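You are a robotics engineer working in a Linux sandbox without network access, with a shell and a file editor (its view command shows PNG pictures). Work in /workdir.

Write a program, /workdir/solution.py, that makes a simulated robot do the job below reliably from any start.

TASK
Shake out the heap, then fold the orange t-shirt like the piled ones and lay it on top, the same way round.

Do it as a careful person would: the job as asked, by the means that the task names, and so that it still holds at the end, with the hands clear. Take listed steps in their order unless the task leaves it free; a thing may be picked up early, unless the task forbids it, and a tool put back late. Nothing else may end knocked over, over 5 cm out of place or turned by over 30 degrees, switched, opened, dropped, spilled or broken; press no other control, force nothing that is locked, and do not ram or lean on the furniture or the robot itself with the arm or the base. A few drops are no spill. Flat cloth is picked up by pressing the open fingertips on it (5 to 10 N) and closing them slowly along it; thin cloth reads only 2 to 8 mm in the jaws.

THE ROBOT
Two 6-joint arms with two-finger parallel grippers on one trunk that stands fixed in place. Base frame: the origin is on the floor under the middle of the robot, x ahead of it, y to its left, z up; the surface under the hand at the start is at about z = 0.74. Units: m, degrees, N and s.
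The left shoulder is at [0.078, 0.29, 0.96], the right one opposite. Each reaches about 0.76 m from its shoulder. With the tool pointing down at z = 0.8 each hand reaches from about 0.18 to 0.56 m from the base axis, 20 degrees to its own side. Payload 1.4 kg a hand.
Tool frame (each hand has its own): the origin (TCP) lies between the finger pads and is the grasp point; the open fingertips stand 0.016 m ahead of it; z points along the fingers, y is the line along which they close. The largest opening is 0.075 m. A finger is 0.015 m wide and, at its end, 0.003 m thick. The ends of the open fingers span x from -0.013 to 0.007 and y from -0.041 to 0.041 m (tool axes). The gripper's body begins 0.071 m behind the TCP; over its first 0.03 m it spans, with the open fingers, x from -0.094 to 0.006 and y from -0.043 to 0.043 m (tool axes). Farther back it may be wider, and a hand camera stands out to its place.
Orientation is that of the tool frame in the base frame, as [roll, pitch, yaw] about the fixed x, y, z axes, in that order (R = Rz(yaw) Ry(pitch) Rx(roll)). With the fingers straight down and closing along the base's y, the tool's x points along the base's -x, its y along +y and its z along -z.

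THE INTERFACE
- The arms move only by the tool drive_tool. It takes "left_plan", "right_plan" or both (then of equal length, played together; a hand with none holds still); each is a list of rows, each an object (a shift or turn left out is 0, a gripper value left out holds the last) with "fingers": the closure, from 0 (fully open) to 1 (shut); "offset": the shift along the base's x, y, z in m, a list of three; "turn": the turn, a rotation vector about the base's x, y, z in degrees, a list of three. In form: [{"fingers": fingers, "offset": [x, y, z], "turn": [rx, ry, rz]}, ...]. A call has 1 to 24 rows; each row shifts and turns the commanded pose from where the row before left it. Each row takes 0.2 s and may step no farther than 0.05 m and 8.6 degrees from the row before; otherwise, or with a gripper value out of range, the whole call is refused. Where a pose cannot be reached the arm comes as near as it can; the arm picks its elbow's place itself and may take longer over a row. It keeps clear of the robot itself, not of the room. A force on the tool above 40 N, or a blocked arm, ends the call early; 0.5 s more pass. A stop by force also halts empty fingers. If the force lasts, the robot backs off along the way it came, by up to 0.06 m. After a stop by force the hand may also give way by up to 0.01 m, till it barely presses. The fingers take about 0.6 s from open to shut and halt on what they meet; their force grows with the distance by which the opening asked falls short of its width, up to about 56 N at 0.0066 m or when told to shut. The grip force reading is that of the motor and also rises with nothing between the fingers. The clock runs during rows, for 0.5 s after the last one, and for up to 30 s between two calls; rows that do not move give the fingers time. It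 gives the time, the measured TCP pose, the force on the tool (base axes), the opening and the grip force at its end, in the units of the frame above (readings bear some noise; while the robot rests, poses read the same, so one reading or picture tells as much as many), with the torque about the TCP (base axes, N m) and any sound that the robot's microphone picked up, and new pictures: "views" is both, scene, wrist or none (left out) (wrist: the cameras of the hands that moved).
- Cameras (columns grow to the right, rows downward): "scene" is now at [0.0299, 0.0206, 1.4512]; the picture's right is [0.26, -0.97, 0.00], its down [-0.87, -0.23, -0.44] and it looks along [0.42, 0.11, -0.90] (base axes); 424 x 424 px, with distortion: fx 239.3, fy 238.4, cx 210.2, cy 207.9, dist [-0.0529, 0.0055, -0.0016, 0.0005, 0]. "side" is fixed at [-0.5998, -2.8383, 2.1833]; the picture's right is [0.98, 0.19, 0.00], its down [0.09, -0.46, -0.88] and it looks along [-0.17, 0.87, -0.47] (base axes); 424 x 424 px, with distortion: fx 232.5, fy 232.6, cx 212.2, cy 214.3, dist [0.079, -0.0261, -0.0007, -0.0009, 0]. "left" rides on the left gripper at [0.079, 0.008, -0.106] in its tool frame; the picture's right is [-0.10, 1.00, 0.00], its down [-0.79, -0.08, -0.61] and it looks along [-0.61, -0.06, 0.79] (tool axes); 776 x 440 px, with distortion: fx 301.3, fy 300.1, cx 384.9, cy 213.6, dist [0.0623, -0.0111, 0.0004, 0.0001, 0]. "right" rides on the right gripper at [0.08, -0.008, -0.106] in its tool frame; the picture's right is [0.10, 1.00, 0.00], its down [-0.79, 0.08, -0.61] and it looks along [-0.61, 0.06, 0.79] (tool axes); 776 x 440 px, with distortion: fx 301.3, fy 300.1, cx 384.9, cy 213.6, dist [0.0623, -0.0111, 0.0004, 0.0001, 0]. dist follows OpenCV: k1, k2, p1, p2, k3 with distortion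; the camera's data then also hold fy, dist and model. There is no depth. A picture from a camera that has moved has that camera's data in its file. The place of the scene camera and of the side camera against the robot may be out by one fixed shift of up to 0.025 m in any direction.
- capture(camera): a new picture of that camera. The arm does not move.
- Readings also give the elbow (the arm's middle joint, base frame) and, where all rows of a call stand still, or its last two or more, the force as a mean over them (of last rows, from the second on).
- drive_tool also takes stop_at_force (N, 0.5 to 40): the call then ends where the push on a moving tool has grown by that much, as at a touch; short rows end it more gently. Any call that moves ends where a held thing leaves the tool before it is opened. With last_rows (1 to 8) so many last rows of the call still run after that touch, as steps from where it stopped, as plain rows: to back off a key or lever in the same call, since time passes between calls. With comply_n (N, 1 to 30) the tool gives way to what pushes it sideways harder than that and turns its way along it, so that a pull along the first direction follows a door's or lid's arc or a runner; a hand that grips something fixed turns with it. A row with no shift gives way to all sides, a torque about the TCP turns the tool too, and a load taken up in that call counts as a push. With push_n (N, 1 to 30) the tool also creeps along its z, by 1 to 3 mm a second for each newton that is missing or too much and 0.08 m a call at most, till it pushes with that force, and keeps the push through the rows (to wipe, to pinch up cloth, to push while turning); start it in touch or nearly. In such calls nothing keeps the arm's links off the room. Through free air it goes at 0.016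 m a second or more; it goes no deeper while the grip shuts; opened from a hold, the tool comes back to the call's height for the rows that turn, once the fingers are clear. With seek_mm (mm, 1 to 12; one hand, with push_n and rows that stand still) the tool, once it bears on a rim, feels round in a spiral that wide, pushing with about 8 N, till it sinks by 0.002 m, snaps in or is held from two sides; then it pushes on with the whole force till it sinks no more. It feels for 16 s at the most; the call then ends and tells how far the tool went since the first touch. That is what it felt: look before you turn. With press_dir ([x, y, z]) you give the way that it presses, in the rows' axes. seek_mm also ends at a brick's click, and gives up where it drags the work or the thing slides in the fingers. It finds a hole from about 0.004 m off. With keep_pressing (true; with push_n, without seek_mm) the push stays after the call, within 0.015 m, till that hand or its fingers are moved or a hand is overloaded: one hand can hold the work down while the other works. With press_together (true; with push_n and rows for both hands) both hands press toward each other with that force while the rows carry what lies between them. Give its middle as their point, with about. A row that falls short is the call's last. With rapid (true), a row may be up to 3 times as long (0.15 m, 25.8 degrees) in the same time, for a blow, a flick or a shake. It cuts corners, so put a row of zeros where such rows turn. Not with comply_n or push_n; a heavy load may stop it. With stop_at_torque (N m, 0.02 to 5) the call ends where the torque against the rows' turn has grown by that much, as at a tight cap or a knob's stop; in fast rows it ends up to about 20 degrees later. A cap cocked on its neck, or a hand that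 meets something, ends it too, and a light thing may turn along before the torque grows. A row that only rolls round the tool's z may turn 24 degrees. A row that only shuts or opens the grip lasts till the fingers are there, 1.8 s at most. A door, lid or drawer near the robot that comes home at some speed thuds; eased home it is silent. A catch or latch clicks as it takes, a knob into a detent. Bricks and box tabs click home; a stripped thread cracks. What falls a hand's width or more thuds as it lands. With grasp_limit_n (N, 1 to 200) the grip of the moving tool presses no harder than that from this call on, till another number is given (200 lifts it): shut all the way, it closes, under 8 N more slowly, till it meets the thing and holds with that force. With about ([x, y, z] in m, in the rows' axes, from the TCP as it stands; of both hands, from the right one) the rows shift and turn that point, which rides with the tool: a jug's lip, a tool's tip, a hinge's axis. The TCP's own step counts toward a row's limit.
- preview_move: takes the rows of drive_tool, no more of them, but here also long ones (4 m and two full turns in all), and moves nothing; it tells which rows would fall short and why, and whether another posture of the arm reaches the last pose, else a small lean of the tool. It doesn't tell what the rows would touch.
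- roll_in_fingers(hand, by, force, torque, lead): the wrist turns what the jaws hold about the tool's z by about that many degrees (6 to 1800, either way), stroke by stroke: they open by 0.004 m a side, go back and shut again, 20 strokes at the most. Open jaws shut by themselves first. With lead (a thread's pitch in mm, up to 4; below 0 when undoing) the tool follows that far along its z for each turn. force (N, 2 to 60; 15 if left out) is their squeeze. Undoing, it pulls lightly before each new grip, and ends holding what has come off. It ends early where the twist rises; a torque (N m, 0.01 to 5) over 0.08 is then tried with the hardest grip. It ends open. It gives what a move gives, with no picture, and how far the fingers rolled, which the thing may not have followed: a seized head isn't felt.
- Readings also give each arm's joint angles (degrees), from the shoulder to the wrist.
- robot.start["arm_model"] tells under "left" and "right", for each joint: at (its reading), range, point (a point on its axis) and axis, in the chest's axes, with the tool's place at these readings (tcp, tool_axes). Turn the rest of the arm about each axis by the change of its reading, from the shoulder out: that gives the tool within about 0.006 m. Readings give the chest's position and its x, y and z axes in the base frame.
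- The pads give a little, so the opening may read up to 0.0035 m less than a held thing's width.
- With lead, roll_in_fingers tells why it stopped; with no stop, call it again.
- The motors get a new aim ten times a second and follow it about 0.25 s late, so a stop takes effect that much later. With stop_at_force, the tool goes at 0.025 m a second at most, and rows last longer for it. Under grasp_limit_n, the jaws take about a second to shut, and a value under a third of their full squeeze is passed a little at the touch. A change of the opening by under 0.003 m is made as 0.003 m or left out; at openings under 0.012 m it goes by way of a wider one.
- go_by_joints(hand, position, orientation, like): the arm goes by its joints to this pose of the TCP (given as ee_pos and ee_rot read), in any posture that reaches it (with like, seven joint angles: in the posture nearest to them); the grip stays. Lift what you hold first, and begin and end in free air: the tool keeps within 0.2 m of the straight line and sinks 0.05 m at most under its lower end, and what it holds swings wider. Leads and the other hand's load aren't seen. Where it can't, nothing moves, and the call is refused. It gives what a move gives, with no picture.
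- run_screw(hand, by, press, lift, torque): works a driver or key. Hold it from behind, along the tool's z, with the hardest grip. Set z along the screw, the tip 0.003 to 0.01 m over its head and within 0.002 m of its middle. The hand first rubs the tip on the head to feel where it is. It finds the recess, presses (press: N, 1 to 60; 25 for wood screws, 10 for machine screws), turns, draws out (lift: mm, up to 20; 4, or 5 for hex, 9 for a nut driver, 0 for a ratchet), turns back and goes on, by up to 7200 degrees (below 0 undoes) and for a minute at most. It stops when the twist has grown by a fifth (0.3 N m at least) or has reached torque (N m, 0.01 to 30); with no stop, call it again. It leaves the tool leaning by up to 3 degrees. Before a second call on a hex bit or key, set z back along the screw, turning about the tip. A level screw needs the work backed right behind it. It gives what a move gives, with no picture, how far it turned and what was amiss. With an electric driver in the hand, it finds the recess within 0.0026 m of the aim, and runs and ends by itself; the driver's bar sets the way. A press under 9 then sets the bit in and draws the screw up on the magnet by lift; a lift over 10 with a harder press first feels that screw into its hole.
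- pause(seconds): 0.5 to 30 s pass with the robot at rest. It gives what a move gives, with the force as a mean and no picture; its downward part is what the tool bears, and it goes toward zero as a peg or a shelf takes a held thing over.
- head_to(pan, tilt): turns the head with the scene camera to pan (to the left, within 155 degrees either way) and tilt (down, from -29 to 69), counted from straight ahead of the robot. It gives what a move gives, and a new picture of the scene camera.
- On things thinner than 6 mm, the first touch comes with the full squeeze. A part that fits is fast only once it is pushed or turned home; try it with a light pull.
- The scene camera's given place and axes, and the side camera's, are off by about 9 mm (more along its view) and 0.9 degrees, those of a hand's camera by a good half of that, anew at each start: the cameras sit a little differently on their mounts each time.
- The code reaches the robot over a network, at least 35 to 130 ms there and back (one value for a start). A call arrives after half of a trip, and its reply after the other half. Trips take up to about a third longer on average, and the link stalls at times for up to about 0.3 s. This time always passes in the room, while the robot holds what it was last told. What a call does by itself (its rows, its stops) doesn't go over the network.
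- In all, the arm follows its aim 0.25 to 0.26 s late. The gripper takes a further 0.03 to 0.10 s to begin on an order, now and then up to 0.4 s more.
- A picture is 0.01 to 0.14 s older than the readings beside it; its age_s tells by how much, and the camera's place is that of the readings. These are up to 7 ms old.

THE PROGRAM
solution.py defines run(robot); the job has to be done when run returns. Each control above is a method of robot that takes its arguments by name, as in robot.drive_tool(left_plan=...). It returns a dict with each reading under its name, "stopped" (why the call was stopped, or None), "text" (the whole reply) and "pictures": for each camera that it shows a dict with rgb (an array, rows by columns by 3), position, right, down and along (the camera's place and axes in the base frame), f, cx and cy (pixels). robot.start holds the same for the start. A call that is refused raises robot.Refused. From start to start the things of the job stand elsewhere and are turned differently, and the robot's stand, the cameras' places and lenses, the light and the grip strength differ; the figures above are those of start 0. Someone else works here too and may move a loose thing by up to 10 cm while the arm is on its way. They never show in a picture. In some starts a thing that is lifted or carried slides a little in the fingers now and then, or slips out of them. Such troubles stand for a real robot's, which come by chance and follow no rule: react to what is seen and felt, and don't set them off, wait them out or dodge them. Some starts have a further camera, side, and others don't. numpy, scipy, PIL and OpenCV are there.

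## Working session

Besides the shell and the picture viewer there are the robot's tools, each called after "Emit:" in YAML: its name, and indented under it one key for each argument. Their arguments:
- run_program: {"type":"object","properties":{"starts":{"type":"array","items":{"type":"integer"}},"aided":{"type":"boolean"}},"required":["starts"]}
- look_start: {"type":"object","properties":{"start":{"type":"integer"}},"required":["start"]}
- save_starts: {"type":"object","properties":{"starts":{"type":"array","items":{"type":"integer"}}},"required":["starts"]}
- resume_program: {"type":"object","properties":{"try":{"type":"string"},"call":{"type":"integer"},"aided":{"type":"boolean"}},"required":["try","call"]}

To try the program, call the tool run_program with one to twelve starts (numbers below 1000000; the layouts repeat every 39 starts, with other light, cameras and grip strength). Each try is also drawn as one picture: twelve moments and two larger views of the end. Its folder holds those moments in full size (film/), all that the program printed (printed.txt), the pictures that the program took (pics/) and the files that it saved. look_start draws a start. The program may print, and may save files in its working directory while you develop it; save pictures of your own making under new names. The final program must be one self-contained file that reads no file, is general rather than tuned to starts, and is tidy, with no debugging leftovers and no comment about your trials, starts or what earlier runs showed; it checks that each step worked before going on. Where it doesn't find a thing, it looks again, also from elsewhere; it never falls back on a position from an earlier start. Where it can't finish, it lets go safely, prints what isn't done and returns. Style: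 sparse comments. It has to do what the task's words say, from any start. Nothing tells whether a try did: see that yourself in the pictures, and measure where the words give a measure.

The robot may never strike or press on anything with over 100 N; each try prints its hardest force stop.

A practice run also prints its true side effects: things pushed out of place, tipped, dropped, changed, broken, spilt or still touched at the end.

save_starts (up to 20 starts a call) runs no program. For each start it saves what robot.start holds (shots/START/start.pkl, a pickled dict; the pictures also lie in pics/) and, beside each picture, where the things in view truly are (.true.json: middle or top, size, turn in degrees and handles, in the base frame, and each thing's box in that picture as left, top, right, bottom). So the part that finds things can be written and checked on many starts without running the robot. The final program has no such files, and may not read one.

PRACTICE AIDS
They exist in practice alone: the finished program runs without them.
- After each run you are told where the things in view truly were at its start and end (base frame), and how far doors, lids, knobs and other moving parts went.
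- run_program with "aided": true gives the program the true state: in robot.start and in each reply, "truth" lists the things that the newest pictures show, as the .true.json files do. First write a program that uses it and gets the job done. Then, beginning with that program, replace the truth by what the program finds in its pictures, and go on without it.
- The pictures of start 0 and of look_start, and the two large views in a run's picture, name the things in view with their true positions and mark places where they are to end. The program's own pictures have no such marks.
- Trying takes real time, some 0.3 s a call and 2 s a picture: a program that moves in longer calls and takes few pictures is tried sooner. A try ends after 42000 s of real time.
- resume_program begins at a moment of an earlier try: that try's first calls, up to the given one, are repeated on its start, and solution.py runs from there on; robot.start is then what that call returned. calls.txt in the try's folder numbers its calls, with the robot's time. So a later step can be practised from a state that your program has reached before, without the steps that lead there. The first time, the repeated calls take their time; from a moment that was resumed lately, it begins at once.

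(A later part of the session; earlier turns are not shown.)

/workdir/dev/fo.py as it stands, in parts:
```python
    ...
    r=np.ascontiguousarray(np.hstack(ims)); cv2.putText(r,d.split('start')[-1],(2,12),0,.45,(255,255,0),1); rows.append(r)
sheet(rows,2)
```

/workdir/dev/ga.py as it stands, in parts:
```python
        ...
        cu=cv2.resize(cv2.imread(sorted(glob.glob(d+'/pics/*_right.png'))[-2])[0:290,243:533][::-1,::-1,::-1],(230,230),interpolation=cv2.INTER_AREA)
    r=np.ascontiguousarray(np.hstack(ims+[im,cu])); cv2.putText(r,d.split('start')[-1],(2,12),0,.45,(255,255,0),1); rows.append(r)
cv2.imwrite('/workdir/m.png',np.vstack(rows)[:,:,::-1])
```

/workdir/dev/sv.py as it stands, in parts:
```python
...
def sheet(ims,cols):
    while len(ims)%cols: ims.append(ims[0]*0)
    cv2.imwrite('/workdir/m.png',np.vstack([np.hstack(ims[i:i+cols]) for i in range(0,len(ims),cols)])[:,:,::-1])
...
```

Emit:
run_program:
  starts: [0,1,3,5,8,11,12,13,14,41,45,55]
  aided: true

```text
start 0: the program ran to its end; ended at 260 s after 101 calls; force stops 0; side effects: none; picture: runs/051_start0/film.png
truly, at the start (base frame, m): orange baby t-shirt middle [0.484, 0.076, 0.742], its own corners (two of the hem, then the upper outer ends) [[0.283, 0.18, 0.742], [0.325, -0.085, 0.744], [0.602, -0.117, 0.743], [0.538, 0.296, 0.743]], the middle of its top edge [0.643, 0.1, 0.742], 100% lying open; folded teal t-shirt middle [0.426, -0.403, 0.794], turned -96.0 degrees; folded blue t-shirt middle [0.429, -0.406, 0.774], turned -96.0 degrees; folded cream t-shirt middle [0.426, -0.41, 0.754], turned -97.0 degrees; clothes tray middle [0.428, -0.403, 0.746], turned -96.0 degrees
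truly, at the end (base frame, m): orange baby t-shirt middle [0.419, -0.396, 0.821], its own corners (two of the hem, then the upper outer ends) [[0.433, -0.362, 0.816], [0.454, -0.454, 0.813], [0.447, -0.396, 0.816], [0.457, -0.377, 0.811]], the middle of its top edge [0.524, -0.407, 0.792], 31% lying open; folded teal t-shirt middle [0.426, -0.403, 0.794], turned -96.0 degrees; folded blue t-shirt middle [0.429, -0.406, 0.774], turned -96.0 degrees; folded cream t-shirt middle [0.426, -0.41, 0.754], turned -97.0 degrees; clothes tray middle [0.428, -0.403, 0.746], turned -96.0 degrees
missed: the fingers got no hold of the hem
END c [-8.  6.] top 0.845 neck [98.  6.]

start 1: the program ran to its end; ended at 225 s after 85 calls; force stops 0; side effects: none; picture: runs/051_start1/film.png
truly, at the start (base frame, m): orange baby t-shirt middle [0.498, 0.038, 0.742], its own corners (two of the hem, then the upper outer ends) [[0.31, 0.165, 0.742], [0.321, -0.104, 0.744], [0.594, -0.167, 0.743], [0.576, 0.251, 0.743]], the middle of its top edge [0.658, 0.045, 0.742], 100% lying open; folded teal t-shirt middle [0.431, -0.394, 0.794], turned -63.0 degrees; folded blue t-shirt middle [0.433, -0.39, 0.774], turned -63.0 degrees; folded cream t-shirt middle [0.432, -0.393, 0.754], turned -64.0 degrees; clothes tray middle [0.432, -0.393, 0.746], turned -63.0 degrees
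truly, at the end (base frame, m): orange baby t-shirt middle [0.407, -0.392, 0.824], its own corners (two of the hem, then the upper outer ends) [[0.44, -0.335, 0.812], [0.462, -0.409, 0.815], [0.435, -0.345, 0.823], [0.423, -0.41, 0.828]], the middle of its top edge [0.503, -0.369, 0.806], 25% lying open; folded teal t-shirt middle [0.424, -0.389, 0.794], turned -67.0 degrees; folded blue t-shirt middle [0.426, -0.382, 0.774], turned -67.0 degrees; folded cream t-shirt middle [0.425, -0.386, 0.754], turned -68.0 degrees; clothes tray middle [0.432, -0.393, 0.746], turned -63.0 degrees
END c [-17.   4.] top 0.851 neck [ 81. -12.]

start 3: the program ran to its end; ended at 251 s after 93 calls; force stops 0; side effects: none; picture: runs/051_start3/film.png
truly, at the start (base frame, m): orange baby t-shirt middle [0.411, 0.136, 0.742], its own corners (two of the hem, then the upper outer ends) [[0.251, 0.295, 0.742], [0.212, 0.029, 0.744], [0.468, -0.084, 0.743], [0.528, 0.33, 0.743]], the middle of its top edge [0.571, 0.112, 0.742], 100% lying open; folded teal t-shirt middle [0.327, -0.293, 0.794], turned -93.0 degrees; folded blue t-shirt middle [0.33, -0.294, 0.774], turned -92.0 degrees; folded cream t-shirt middle [0.327, -0.298, 0.754], turned -93.0 degrees; clothes tray middle [0.328, -0.293, 0.746], turned -93.0 degrees
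truly, at the end (base frame, m): orange baby t-shirt middle [0.304, -0.298, 0.819], its own corners (two of the hem, then the upper outer ends) [[0.322, -0.28, 0.811], [0.34, -0.342, 0.812], [0.345, -0.297, 0.824], [0.343, -0.293, 0.805]], the middle of its top edge [0.412, -0.299, 0.806], 32% lying open; folded teal t-shirt middle [0.327, -0.293, 0.794], turned -93.0 degrees; folded blue t-shirt middle [0.33, -0.294, 0.774], turned -92.0 degrees; folded cream t-shirt middle [0.327, -0.298, 0.754], turned -93.0 degrees; clothes tray middle [0.328, -0.293, 0.746], turned -93.0 degrees
END c [-23.  -6.] top 0.842 neck [85. -2.]

start 5: the program ran to its end; ended at 233 s after 88 calls; force stops 0; side effects: none; picture: runs/051_start5/film.png
truly, at the start (base frame, m): orange baby t-shirt middle [0.421, 0.04, 0.742], its own corners (two of the hem, then the upper outer ends) [[0.236, 0.171, 0.742], [0.241, -0.098, 0.744], [0.512, -0.167, 0.743], [0.504, 0.251, 0.743]], the middle of its top edge [0.581, 0.043, 0.742], 100% lying open; folded teal t-shirt middle [0.394, -0.364, 0.794], turned -112.0 degrees; folded blue t-shirt middle [0.396, -0.371, 0.774], turned -112.0 degrees; folded cream t-shirt middle [0.392, -0.372, 0.754], turned -113.0 degrees; clothes tray middle [0.395, -0.363, 0.746], turned -112.0 degrees
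truly, at the end (base frame, m): orange baby t-shirt middle [0.377, -0.361, 0.82], its own corners (two of the hem, then the upper outer ends) [[0.416, -0.367, 0.806], [0.394, -0.446, 0.813], [0.405, -0.359, 0.824], [0.398, -0.382, 0.805]], the middle of its top edge [0.476, -0.389, 0.806], 32% lying open; folded teal t-shirt middle [0.394, -0.364, 0.794], turned -112.0 degrees; folded blue t-shirt middle [0.396, -0.371, 0.774], turned -112.0 degrees; folded cream t-shirt middle [0.392, -0.372, 0.754], turned -113.0 degrees; clothes tray middle [0.395, -0.363, 0.746], turned -112.0 degrees
END c [-17.  -4.] top 0.844 neck [85.  8.]

start 8: the program ran to its end; ended at 231 s after 84 calls; force stops 0; side effects: none; picture: runs/051_start8/film.png
truly, at the start (base frame, m): orange baby t-shirt middle [0.48, 0.203, 0.742], its own corners (two of the hem, then the upper outer ends) [[0.283, 0.315, 0.742], [0.315, 0.048, 0.744], [0.592, 0.006, 0.743], [0.541, 0.421, 0.743]], the middle of its top edge [0.639, 0.223, 0.742], 100% lying open; folded teal t-shirt middle [0.404, -0.201, 0.794], turned -96.0 degrees; folded blue t-shirt middle [0.407, -0.205, 0.774], turned -96.0 degrees; folded cream t-shirt middle [0.404, -0.209, 0.754], turned -97.0 degrees; clothes tray middle [0.405, -0.201, 0.746], turned -96.0 degrees
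truly, at the end (base frame, m): orange baby t-shirt middle [0.387, -0.204, 0.821], its own corners (two of the hem, then the upper outer ends) [[0.425, -0.192, 0.806], [0.414, -0.282, 0.808], [0.4, -0.194, 0.817], [0.418, -0.199, 0.81]], the middle of its top edge [0.493, -0.229, 0.802], 30% lying open

start 11: the program ran to its end; ended at 245 s after 96 calls; force stops 0; side effects: none; picture: runs/051_start11/film.png
truly, at the start (base frame, m): orange baby t-shirt middle [0.477, 0.036, 0.742], its own corners (two of the hem, then the upper outer ends) [[0.341, 0.217, 0.742], [0.265, -0.041, 0.744], [0.502, -0.189, 0.743], [0.621, 0.212, 0.743]], the middle of its top edge [0.632, -0.01, 0.742], 100% lying open; folded teal t-shirt middle [0.493, -0.383, 0.794], turned -81.0 degrees; folded blue t-shirt middle [0.497, -0.376, 0.774], turned -80.0 degrees; folded cream t-shirt middle [0.495, -0.379, 0.754], turned -81.0 degrees; clothes tray middle [0.494, -0.382, 0.746], turned -81.0 degrees
truly, at the end (base frame, m): orange baby t-shirt middle [0.469, -0.374, 0.822], its own corners (two of the hem, then the upper outer ends) [[0.494, -0.354, 0.806], [0.514, -0.412, 0.806], [0.507, -0.383, 0.805], [0.496, -0.361, 0.807]], the middle of its top edge [0.561, -0.349, 0.806], 29% lying open; folded teal t-shirt middle [0.484, -0.376, 0.794], turned -84.0 degrees; folded blue t-shirt middle [0.489, -0.37, 0.774], turned -83.0 degrees; folded cream t-shirt middle [0.487, -0.375, 0.754], turned -84.0 degrees; clothes tray middle [0.494, -0.382, 0.746], turned -81.0 degrees
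END c [-15.   4.] top 0.845 neck [79. 19.]

start 12: the program ran to its end; ended at 253 s after 94 calls; force stops 0; side effects: none; picture: runs/051_start12/film.png
truly, at the start (base frame, m): orange baby t-shirt middle [0.427, 0.252, 0.742], its own corners (two of the hem, then the upper outer ends) [[0.304, 0.442, 0.742], [0.21, 0.19, 0.744], [0.436, 0.025, 0.743], [0.583, 0.417, 0.743]], the middle of its top edge [0.578, 0.195, 0.742], 100% lying open; folded teal t-shirt middle [0.368, -0.177, 0.794], turned -100.0 degrees; folded blue t-shirt middle [0.371, -0.183, 0.774], turned -99.0 degrees; folded cream t-shirt middle [0.368, -0.186, 0.754], turned -101.0 degrees; clothes tray middle [0.369, -0.176, 0.746], turned -100.0 degrees
truly, at the end (base frame, m): orange baby t-shirt middle [0.356, -0.171, 0.82], its own corners (two of the hem, then the upper outer ends) [[0.416, -0.158, 0.813], [0.371, -0.284, 0.806], [0.375, -0.161, 0.834], [0.383, -0.179, 0.814]], the middle of its top edge [0.45, -0.19, 0.806], 31% lying open
truly, parts that move: pizza box lid turns from 90 (shut) to 0 (open) degrees: 0 at the start, 0 to 0 on the way, 0 at the end

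start 13: the program ran to its end; ended at 244 s after 93 calls; force stops 0; side effects: none; picture: runs/051_start13/film.png
truly, at the start (base frame, m): orange baby t-shirt middle [0.373, 0.141, 0.742], its own corners (two of the hem, then the upper outer ends) [[0.214, 0.301, 0.742], [0.173, 0.035, 0.744], [0.429, -0.079, 0.743], [0.492, 0.334, 0.743]], the middle of its top edge [0.533, 0.116, 0.742], 100% lying open; folded teal t-shirt middle [0.324, -0.296, 0.794], turned -63.0 degrees; folded blue t-shirt middle [0.325, -0.292, 0.774], turned -62.0 degrees; folded cream t-shirt middle [0.325, -0.295, 0.754], turned -64.0 degrees; clothes tray middle [0.325, -0.295, 0.746], turned -63.0 degrees
truly, at the end (base frame, m): orange baby t-shirt middle [0.292, -0.305, 0.819], its own corners (two of the hem, then the upper outer ends) [[0.31, -0.271, 0.806], [0.373, -0.327, 0.809], [0.3, -0.283, 0.829], [0.295, -0.279, 0.826]], the middle of its top edge [0.375, -0.268, 0.806], 30% lying open; folded teal t-shirt middle [0.324, -0.296, 0.794], turned -63.0 degrees; folded blue t-shirt middle [0.325, -0.292, 0.774], turned -62.0 degrees; folded cream t-shirt middle [0.325, -0.295, 0.754], turned -64.0 degrees; clothes tray middle [0.325, -0.295, 0.746], turned -63.0 degrees
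END c [-33.   7.] top 0.844 neck [58.  2.]

start 14: the program ran to its end; ended at 226 s after 86 calls; force stops 0; side effects: none; picture: runs/051_start14/film.png
truly, at the start (base frame, m): orange baby t-shirt middle [0.467, 0.064, 0.742], its own corners (two of the hem, then the upper outer ends) [[0.28, 0.192, 0.742], [0.289, -0.077, 0.744], [0.561, -0.142, 0.743], [0.547, 0.276, 0.743]], the middle of its top edge [0.627, 0.07, 0.742], 100% lying open; folded teal t-shirt middle [0.372, -0.405, 0.794], turned -64.0 degrees; folded blue t-shirt middle [0.374, -0.4, 0.774], turned -64.0 degrees; folded cream t-shirt middle [0.373, -0.403, 0.754], turned -65.0 degrees; clothes tray middle [0.373, -0.404, 0.746], turned -64.0 degrees
truly, at the end (base frame, m): orange baby t-shirt middle [0.355, -0.407, 0.819], its own corners (two of the hem, then the upper outer ends) [[0.386, -0.376, 0.812], [0.417, -0.476, 0.821], [0.392, -0.399, 0.811], [0.364, -0.366, 0.812]], the middle of its top edge [0.449, -0.354, 0.804], 32% lying open; folded teal t-shirt middle [0.372, -0.405, 0.794], turned -64.0 degrees; folded blue t-shirt middle [0.374, -0.4, 0.774], turned -64.0 degrees; folded cream t-shirt middle [0.373, -0.403, 0.754], turned -65.0 degrees; clothes tray middle [0.373, -0.404, 0.746], turned -64.0 degrees
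!! 79 stack>let_go left hand out of reach, approa
END c [-16.   6.] top 0.842 neck [92. 12.]

start 41: the program ran to its end; ended at 252 s after 98 calls; force stops 0; side effects: none; picture: runs/051_start41/film.png
truly, at the start (base frame, m): orange baby t-shirt middle [0.505, 0.198, 0.742], its own corners (two of the hem, then the upper outer ends) [[0.307, 0.31, 0.742], [0.341, 0.043, 0.744], [0.617, 0.002, 0.743], [0.566, 0.417, 0.743]], the middle of its top edge [0.664, 0.218, 0.742], 100% lying open; folded teal t-shirt middle [0.42, -0.262, 0.794], turned -70.0 degrees; folded blue t-shirt middle [0.422, -0.254, 0.774], turned -70.0 degrees; folded cream t-shirt middle [0.421, -0.258, 0.754], turned -71.0 degrees; clothes tray middle [0.42, -0.261, 0.746], turned -71.0 degrees
truly, at the end (base frame, m): orange baby t-shirt middle [0.398, -0.273, 0.821], its own corners (two of the hem, then the upper outer ends) [[0.418, -0.244, 0.814], [0.455, -0.343, 0.806], [0.429, -0.249, 0.822], [0.411, -0.235, 0.812]], the middle of its top edge [0.499, -0.243, 0.803], 31% lying open; folded teal t-shirt middle [0.411, -0.269, 0.794], turned -68.0 degrees; folded blue t-shirt middle [0.414, -0.261, 0.774], turned -68.0 degrees; folded cream t-shirt middle [0.412, -0.265, 0.754], turned -69.0 degrees
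missed: the fingers got no hold of the fold
END c [-14.   1.] top 0.843 neck [91. -9.]

start 45: the program ran to its end; ended at 280 s after 108 calls; force stops 0; side effects: none; picture: runs/051_start45/film.png
truly, at the start (base frame, m): orange baby t-shirt middle [0.439, 0.16, 0.742], its own corners (two of the hem, then the upper outer ends) [[0.285, 0.325, 0.742], [0.236, 0.06, 0.744], [0.488, -0.062, 0.743], [0.563, 0.349, 0.743]], the middle of its top edge [0.598, 0.131, 0.742], 100% lying open; folded teal t-shirt middle [0.344, -0.264, 0.794], turned -90.0 degrees; folded blue t-shirt middle [0.348, -0.263, 0.774], turned -90.0 degrees; folded cream t-shirt middle [0.344, -0.267, 0.754], turned -91.0 degrees; clothes tray middle [0.345, -0.263, 0.746], turned -90.0 degrees
truly, at the end (base frame, m): orange baby t-shirt middle [0.317, -0.259, 0.82], its own corners (two of the hem, then the upper outer ends) [[0.346, -0.247, 0.812], [0.365, -0.292, 0.808], [0.346, -0.249, 0.817], [0.355, -0.266, 0.805]], the middle of its top edge [0.425, -0.265, 0.806], 31% lying open; folded teal t-shirt middle [0.343, -0.265, 0.794], turned -91.0 degrees; folded blue t-shirt middle [0.348, -0.263, 0.774], turned -90.0 degrees; folded cream t-shirt middle [0.344, -0.267, 0.754], turned -91.0 degrees; clothes tray middle [0.345, -0.263, 0.746], turned -90.0 degrees
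missed: the fingers got no hold of the shirt
!! 46  left hand out of reach, approa
END c [-26.   6.] top 0.849 neck [82.  1.]

start 55: the program ran to its end; ended at 255 s after 96 calls; force stops 0; side effects: none; picture: runs/051_start55/film.png
truly, at the start (base frame, m): orange baby t-shirt middle [0.419, 0.196, 0.742], its own corners (two of the hem, then the upper outer ends) [[0.246, 0.343, 0.742], [0.228, 0.074, 0.744], [0.492, -0.019, 0.743], [0.52, 0.398, 0.743]], the middle of its top edge [0.579, 0.185, 0.742], 100% lying open; folded teal t-shirt middle [0.361, -0.213, 0.794], turned -105.0 degrees; folded blue t-shirt middle [0.363, -0.221, 0.774], turned -104.0 degrees; folded cream t-shirt middle [0.36, -0.223, 0.754], turned -106.0 degrees; clothes tray middle [0.362, -0.213, 0.746], turned -105.0 degrees
truly, at the end (base frame, m): orange baby t-shirt middle [0.341, -0.211, 0.82], its own corners (two of the hem, then the upper outer ends) [[0.393, -0.206, 0.808], [0.385, -0.243, 0.813], [0.372, -0.197, 0.825], [0.378, -0.228, 0.809]], the middle of its top edge [0.435, -0.242, 0.806], 31% lying open
```

```bash
cd /workdir; python3 dev/sz.py runs/051_start*; cat > dev/en.py <<'E'
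# en.py dirs : packet on the table, end from above, end close-up (two runs a row)
import sys,subprocess,cv2,numpy as np
src=open('/workdir/dev/ga.py').read().replace("np.hstack(ims+[im,cu])","np.hstack([ims[3],im,cu])").replace("cv2.imwrite('/workdir/m.png',np.vstack(rows)[:,:,::-1])","sheet(rows,2)")
exec(src)
E
python3 dev/en.py runs/051_start*
```

```text
0      strip .335 x .133 a0.9 pack .190 x .146 a0.3 | along -90..90 across -78..83 neck 97,6 hem [[3, 42], [33, -48]] top 0.845 g 4/2 3/3 7/6
1      strip .342 x .123 a8.3 pack .179 x .139 a5.7 | along -98..79 across -87..68 neck 80,-12 hem [[36, 43], [27, -33]] top 0.851 g 2/4 8/7
11     strip .337 x .138 a8.8 pack .191 x .154 a6.9 | along -95..82 across -66..81 neck 79,18 hem [[12, 21], [26, -39]] top 0.845 g 4/4 8/7
12     strip .332 x .131 a5.7 pack .178 x .154 a2.8 g 3/3 7/6
13     strip .325 x .143 a7.1 pack .179 x .156 a7.0 | along -114..58 across -75..86 neck 58,1 hem [[-1, 29], [30, -50]] top 0.844 g 6/3 8/7
14     strip .345 x .135 a2.5 pack .192 x .147 a6.6 | along -101..86 across -74..82 neck 91,12 hem [[25, 20], [9, -84]] top 0.842 g 4/4 8/6
3      strip .333 x .137 a5.1 pack .193 x .152 a6.3 | along -113..83 across -87..82 neck 85,-1 hem [[-6, 13], [16, -48]] top 0.842 g 4/4 7/7
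41     strip .332 x .131 a10.0 pack .185 x .147 a8.6 | along -100..89 across -85..70 neck 91,-8 hem [[16, 21], [13, -85]] top 0.843 g 4/6 8/5 9/7
45     strip .337 x .146 a7.4 pack .191 x .160 a4.8 | along -102..70 across -83..89 neck 81,1 hem [[3, 18], [22, -27]] top 0.849 g 4/2 7/7
5      strip .336 x .139 a4.7 pack .188 x .155 a3.8 | along -102..76 across -80..86 neck 85,7 hem [[22, 5], [31, -76]] top 0.844 g 4/5 7/8
55     strip .340 x .148 a9.3 pack .183 x .163 a9.4 g 4/3 8/7
8      strip .335 x .133 a10.5 pack .196 x .144 a6.9 g 6/3 8/8
```

View /workdir/m.png

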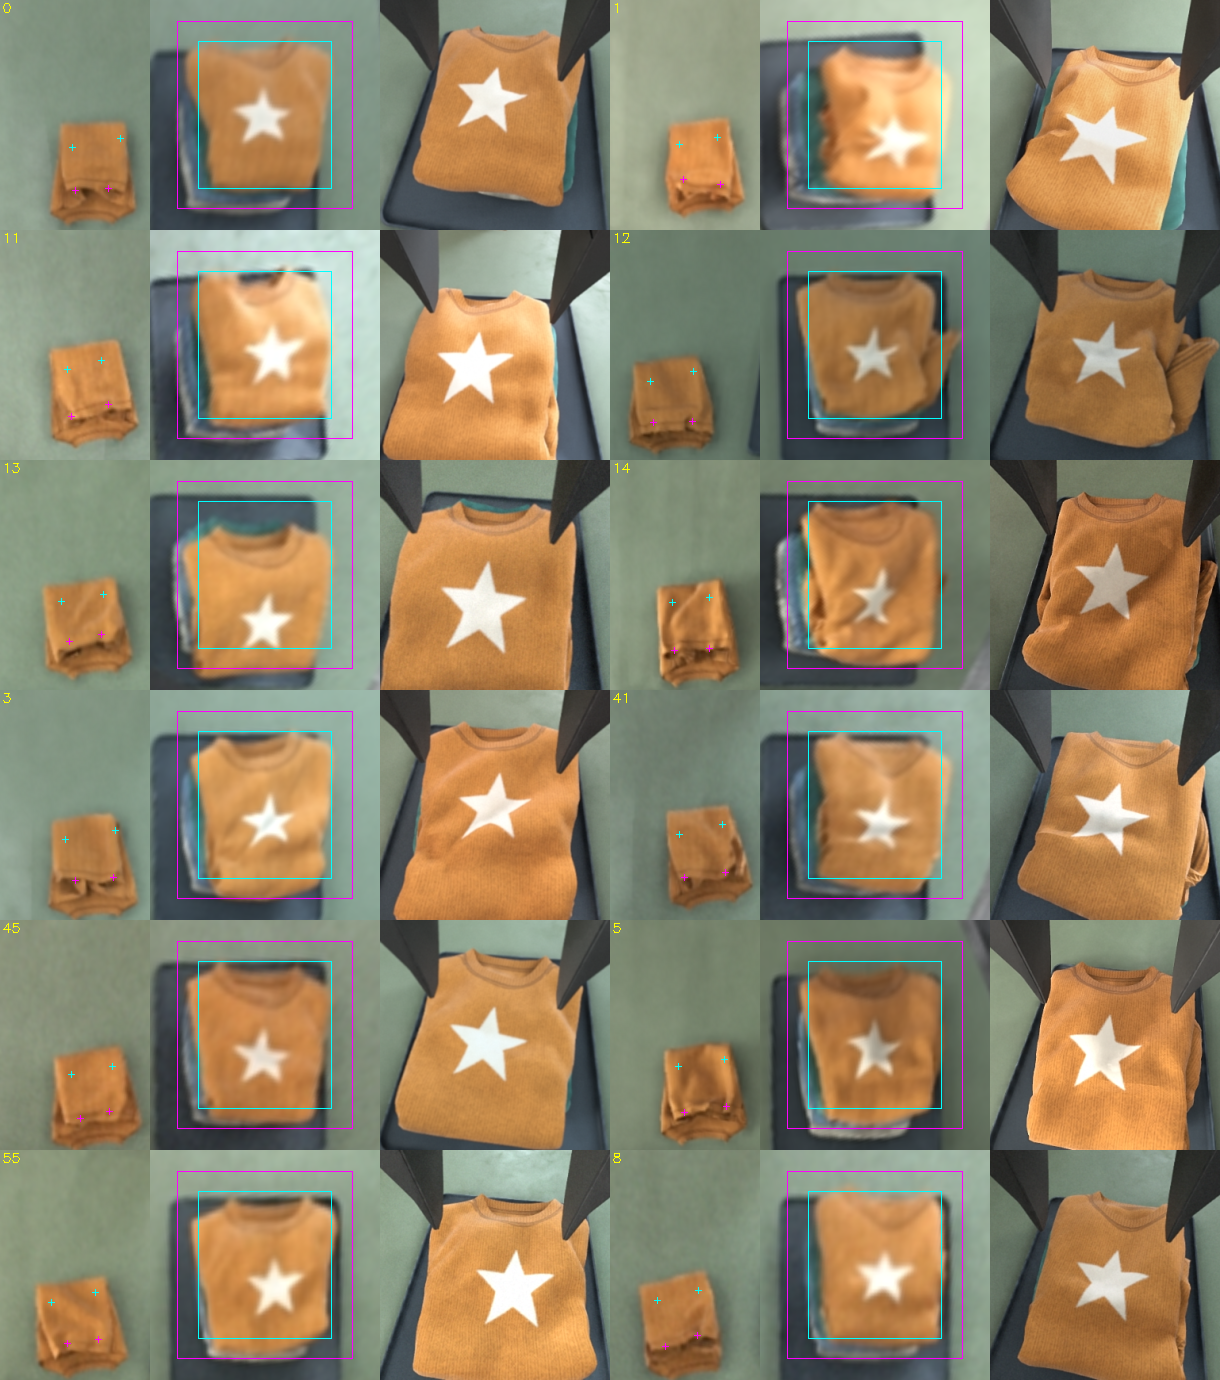

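```bash
cd /workdir; python3 dev/dr.py runs/051_start{0,1,11,13,3,41,12,14} | grep -v "z[12][0-9][0-9] a.*xx"; grep -h "!!" runs/051_start{14,45}/log.txt | cut -c1-330; for n in 1 11 41; do grep -A1 "stack>roll\|stack>let_go" runs/051_start$n/log.txt | grep -v "^--" | sed 's/.* pile (\([^)]*\)) corners.*/     pile \1/' | cut -c1-200 | tail -n +5; done
```

```text
0
   h   50  10 z194 a  4   neck  103   17 z 28 hem   64 z 86 box   32..112 top 1.009 
   h  -66  -3 z 35 a  5   neck   97   15 z -7 hem   20 z 11 box  -79.. 87 top 0.851  [78. 19.]
   h   45   4 z188 a  7   neck   90   16 z 19 hem   51 z 81 box   33..110 top 1.001 
   h  -66  -5 z 39 a  5   neck   97    7 z -9 hem   17 z 10 box  -79.. 88 top 0.854  [75. 12.]
   END                    neck   97    6 z-12 hem   17 z 10 box  -90.. 90 top 0.845 
1
   h   63   0 z188 a  5   neck  103  -13 z 46 hem   77 z 63 box   41..116 top 1.005 
   h  -56 -10 z 43 a  3   neck   85  -13 z  2 hem   35 z  9 box  -77.. 78 top 0.859  [73. -3.]
   END                    neck   80  -12 z  2 hem   31 z  9 box  -98.. 79 top 0.851 
11
   h   59  16 z201 a 11   neck   73   22 z 50 hem   62 z 87 box   42..124 top 1.017 
   h  -58  -8 z 38 a 11   neck   78   11 z  2 hem   29 z  2 box  -72.. 98 top 0.857  [78. -7.]
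   h  -63 -10 z 36 a 11   neck   77   11 z  2 hem   28 z  2 box  -77.. 94 top 0.855 
   END                    neck   79   18 z  2 hem   19 z  2 box  -95.. 82 top 0.845 
13
   h   55   6 z183 a -3   neck   80  -15 z 43 hem   49 z 71 box   23.. 89 top 1.003 
   h  -66   1 z 35 a  0   neck   60    4 z  2 hem   14 z  3 box  -90.. 61 top 0.867  [77. -0.]
   h  -70   1 z 33 a  0   neck   58    1 z  2 hem   14 z  4 box  -95.. 58 top 0.865 
   END                    neck   58    1 z  2 hem   14 z  3 box -114.. 58 top 0.844 
3
   h   61   3 z198 a  6   neck   85   20 z 38 hem   60 z103 box   22.. 96 top 1.025 
   h  -64  -3 z 33 a  7   neck   80   17 z  2 hem    0 z  8 box  -86.. 90 top 0.868  [71. 28.]
   h   64 -20 z200 a  6   neck   86   -2 z 43 hem   58 z106 box   36.. 97 top 1.029 
   h  -64  -4 z 29 a  7   neck   85   -1 z  2 hem    5 z  8 box  -85.. 83 top 0.86  [75.  9.]
   END                    neck   85   -1 z  2 hem    4 z  7 box -113.. 83 top 0.842 
41
   h   52   3 z191 a  5   neck   91   -6 z 39 hem   63 z 84 box   28..107 top 1.01 
   h  -69   0 z 35 a  3   neck   89   -8 z  0 hem   13 z  7 box  -86.. 87 top 0.854  [76. -4.]
   END                    neck   91   -8 z -1 hem   14 z  6 box -100.. 89 top 0.843 
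12
   h   60   0 z184 a  3   neck   94    8 z 37 hem   70 z 59 box   33.. 93 top 1.004 
   h  -56  -4 z 34 a  0   neck   86   12 z  2 hem   39 z  9 box  -77.. 80 top 0.858  [75. 22.]
   h   62 -15 z183 a  0   neck  104    2 z 37 hem   75 z 58 box   47..103 top 0.999 
   h  -56  -4 z 30 a  0   neck   81    1 z  2 hem   32 z  8 box  -76.. 91 top 0.852  [71. 11.]
   END                    neck   83    1 z  2 hem   32 z  5 box  -87.. 72 top 0.847 
14
   h   66   6 z199 a -3   neck  100   -3 z 33 hem   68 z 79 box   43..117 top 1.017 
   h  -61   3 z 38 a -5   neck   97    6 z-15 hem   28 z 11 box  -74.. 99 top 0.855  [87.  5.]
   h  -76   3 z 38 a -2   neck   90   12 z  0 hem   16 z 13 box  -86.. 85 top 0.857 
   END                    neck   91   12 z  0 hem   17 z 12 box -101.. 86 top 0.842 
   !! ['left hand out of reach, approached as far as the arm can: row 1 (row 1: the arm is stretched; short by 0.0 m and 3.0 degrees)'] [([128.4, 52.5, 62.2], [77.2, 74.2, 0.0, 40.2, -1.3, 106.0, -24.3]), ([124.9, -16.5, 137.2], [-57.7, 51.0, 0.0, 86.5, 76.5, 41.3, -22.0])]
   !! ['left hand out of reach, approached as far as the arm can: row 4 (row 4: the arm is stretched; short by 0.008 m and 0.0 degrees)'] [([176.8, 33.4, 170.3], [30.5, 84.2, 0.0, 19.5, 45.6, 104.4, 17.9]), ([-174.3, -4.3, 139.2], [28.1, 48.8, 0.0, 88.2, 49.8, 88.1, 68.5])]
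078 stack>roll>carry             t=202/1453 | l [ 0.359 -0.386  0.856] e[10 -1 19] F[-2  8  2] g0.0072 | r [ 0.393 -0.455  0.838] e[-1  8  7] F[-1  5  2] g0.0061
     pile 0.431 -0.394 27.0
079 stack>let_go                 t=208/1540 | l [ 0.356 -0.386  0.852] e[ 7  0 15] F[-1  5  1] g0.0304 | r [ 0.394 -0.459  0.835] e[0 4 4] F[-2  4  1] g0.0300
080 stack>let_go                 t=210/1562 | l [ 0.324 -0.332  0.916] e[ 6 -1 -3] F[ 3 -9 -1] g0.0304 | r [ 0.384 -0.514  0.914] e[ -1   2 -10] F[-2  5 -1] g0.0300
081 park>travel                  t=215/1565 | l [0.301 0.518 0.955] e[6 2 1] F[-1 -1  0] g0.0304 | r [ 0.215 -0.576  0.969] e[ 3  1 -4] F[ 3 -4  2] g0.0300
089 stack>roll>carry             t=227/1559 | l [ 0.415 -0.354  0.845] e[ 3 -7 13] F[-4 13  4] g0.0073 | r [ 0.438 -0.428  0.839] e[1 4 6] F[-2  5  2] g0.0070
     pile 0.493 -0.383 9.0
090 stack>roll>carry             t=228/1578 | l [ 0.41  -0.356  0.843] e[ 3 -8 11] F[ 2 -3  0] g0.0073 | r [ 0.433 -0.43   0.838] e[2 3 5] F[0 1 0] g0.0070
     pile 0.493 -0.383 9.0
091 stack>let_go                 t=229/1591 | l [ 0.41  -0.354  0.842] e[ 3 -6  9] F[ 1 -1  0] g0.0304 | r [ 0.433 -0.433  0.837] e[1 0 4] F[1 0 1] g0.0301
092 stack>let_go                 t=231/1607 | l [ 0.376 -0.297  0.902] e[ 1 -1 -6] F[ 3 -8 -4] g0.0304 | r [ 0.414 -0.483  0.923] e[-1  1 -3] F[-1  2 -1] g0.0301
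093 park>travel                  t=236/1611 | l [0.253 0.523 0.958] e[ 3  3 -2] F[4 3 1] g0.0304 | r [ 0.201 -0.581  0.977] e[ 1 -1 -3] F[ 3 -2  1] g0.0301
092 stack>roll>carry             t=236/1670 | l [ 0.328 -0.256  0.84 ] e[ 8 -6  9] F[ 3 -8  0] g0.0078 | r [ 0.366 -0.334  0.838] e[-2  3  4] F[0 2 2] g0.0069
     pile 0.412 -0.269 22.0
093 stack>let_go                 t=237/1683 | l [ 0.326 -0.253  0.835] e[ 7 -2  3] F[ 1 -3  0] g0.0298 | r [ 0.367 -0.335  0.838] e[-1  3  3] F[1 0 1] g0.0298
094 stack>let_go                 t=239/1699 | l [ 0.285 -0.213  0.919] e[ 4 -2 -6] F[ 1 -4 -1] g0.0298 | r [ 0.359 -0.388  0.922] e[-2  2 -4] F[ 0  1 -1] g0.0298
095 park>travel                  t=244/1701 | l [0.254 0.522 0.959] e[ 4  2 -1] F[4 3 2] g0.0298 | r [ 0.198 -0.579  0.975] e[-2  1 -5] F[ 1  1 -3] g0.0298
```

```bash
cd /workdir; cat dev/hc.py | head -30; python3 dev/hc.py runs/051_start*; grep -B1 " T c" runs/051_start41/log.txt | grep -v "^--" | sed 's/.* pile (\([^)]*\)) corners.*/     pile \1/' | cut -c1-32 | paste - - | awk '{k=$(NF-2)" "$(NF-1)" "$NF; if (k!=p) print; p=k}'
```

```text
# hc.py dirs : hem corners (across, from the middle) stage by stage, and the hang
import sys,re,numpy as np,ast
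sys.path.insert(0,'/workdir/dev'); from sv import *
def g(T,k): return np.array(ast.literal_eval(re.search(k+r' (\[\[.*?\]\]|\[.*?\])',T).group(1)))
for d in sys.argv[1:]:
    L=open(d+'/log.txt').read().split('\n'); s='%-3s'%d.split('start')[-1]
    def pts(l): return np.array([m.split() for m in re.findall(r'\| [lr] \[([^\]]*)\]',l)],float)
    def first(k): return [i for i,l in enumerate(L) if k in l]
    def box(i):
        j=[k for k in range(i) if ' box ' in L[k]][-1]; m=re.search(r'box \((\S+) (\S+) (\S+)\) (\S+) x',L[j]); return Frame(*map(float,m.groups()[:3])),L[j-1],float(m.group(4))
    try:
        f,T,_=box(first('fold_hem>')[0]); s+=' strip %s'%(f.local(g(T,'own')[:2])[:,1]*1e3).round().astype(int)
        i=first('fold_hem>carry')[-1]; o=f.local(g(L[i+1],'own')[:2]); h=f.local(pts(L[i]))
        s+=' held %s z%s hands %s'%((o[:,1]*1e3).round().astype(int),((o[:,2]-h[:,2])*1e3).round().astype(int),(h[:,1]*1e3).round().astype(int))
        f,T,ln=box(first('stack>gather')[-1]); s+=' table %s'%(f.local(g(T,'own')[:2])[:,1]*1e3).round().astype(int)
        for i in first('stack>roll')[:2]:
            h=pts(L[i]); v=h[0]-h[1]; f=Frame(*h.mean(0)[:2],np.degrees(np.arctan2(v[1],v[0]))-90); n=f.local(g(L[i+1],'neck'))
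            s+=' | %s neck %d,%d drop-len %d'%((f.local(g(L[i+1],'own')[:2])[:,1]*1e3).round().astype(int),n[0]*1e3,n[1]*1e3,(h[:,2].mean()-n[2]-ln)*1e3)
    except IndexError: pass
    print(s.replace('[ ','[').replace('  ',' '))
0  strip [36 2] held [54 -24] z[-30 -20] hands [36 -31] table [56 -33] | [59 -25] neck 5,19 drop-len -17 | [50 -34] neck 53,2 drop-len -23
1  strip [5 29] held [62 1] z[-36 -32] hands [41 -32] table [60 -6] | [58 -10] neck 4,14 drop-len -30 | [32 -34] neck 38,-17 drop-len -36
11 strip [-15 10] held [14 -31] z[-26 -23] hands [43 -33] table [17 -32] | [22 -46] neck -11,12 drop-len -33 | [13 -50] neck 15,3 drop-len -39
12 strip [-5 17] held [15 -37] z[-21 -28] hands [33 -45] table [18 -45] | [40 -56] neck 12,8 drop-len -21 | [37 -58] neck 35,5 drop-len -30
13 strip [-17  7] held [ 4 -27] z[-10 -33] hands [35 -30] table [12 -36] | [16 -52] neck 4,-12 drop-len -32 | [11 -57] neck 26,-20 drop-len -38
14 strip [-6 12] held [14 -33] z[-25 -37] hands [48 -21] table [16 -35] | [34 -41] neck 0,26 drop-len -20 | [13 -49] neck 34,-7 drop-len -25
3  strip [-21  5] held [13 -39] z[-15 -39] hands [32 -44] table [15 -40] | [31 -31] neck 12,7 drop-len -22 | [34 -25] neck 24,14 drop-len -32
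41 strip [20 -22] held [16 -31] z[-36  9] hands [49 -34] table [19 -68] | [18 -61] neck 12,3 drop-len -22 | [11 -79] neck 37,-13 drop-len -31
45 strip [-4 8] held [-5 -26] z[-41 -21] hands [30 -28] table [-7 -30] | [16 -15] neck 1,12 drop-len -28 | [ 7 -28] neck 38,-6 drop-len -34
5  strip [-16 12] held [-2 -35] z[-15 -24] hands [36 -49] table [ 1 -50] | [13 -52] neck 3,5 drop-len -31 | [ 7 -55] neck 29,-1 drop-len -42
55 strip [-27 27] held [6 25] z[-20 -3] hands [26 -38] table [6 -1] | [17 -1] neck 8,-13 drop-len -28 | [12 -18] neck 32,-27 drop-len -42
8  strip [2 -2] held [15 -22] z[-21 -19] hands [37 -31] table [11 -55] | [30 -53] neck 2,0 drop-len -24 | [15 -68] neck 31,-21 drop-len -34
002 look                        	     pile 0.420 -0.262 20.0
046 fold_left>fold_side>take>set	      T c [0.447, 0.082, 0.746] 
048 fold_left>fold_side>take>set	      T c [0.446, 0.082, 0.746] 
050 fold_left>fold_side>carry>ca	     pile 0.420 -0.262 20.0
082 look                        	     pile 0.412 -0.269 22.0
096 _run_code>closeup>travel    	     pile 0.411 -0.269 22.0
```

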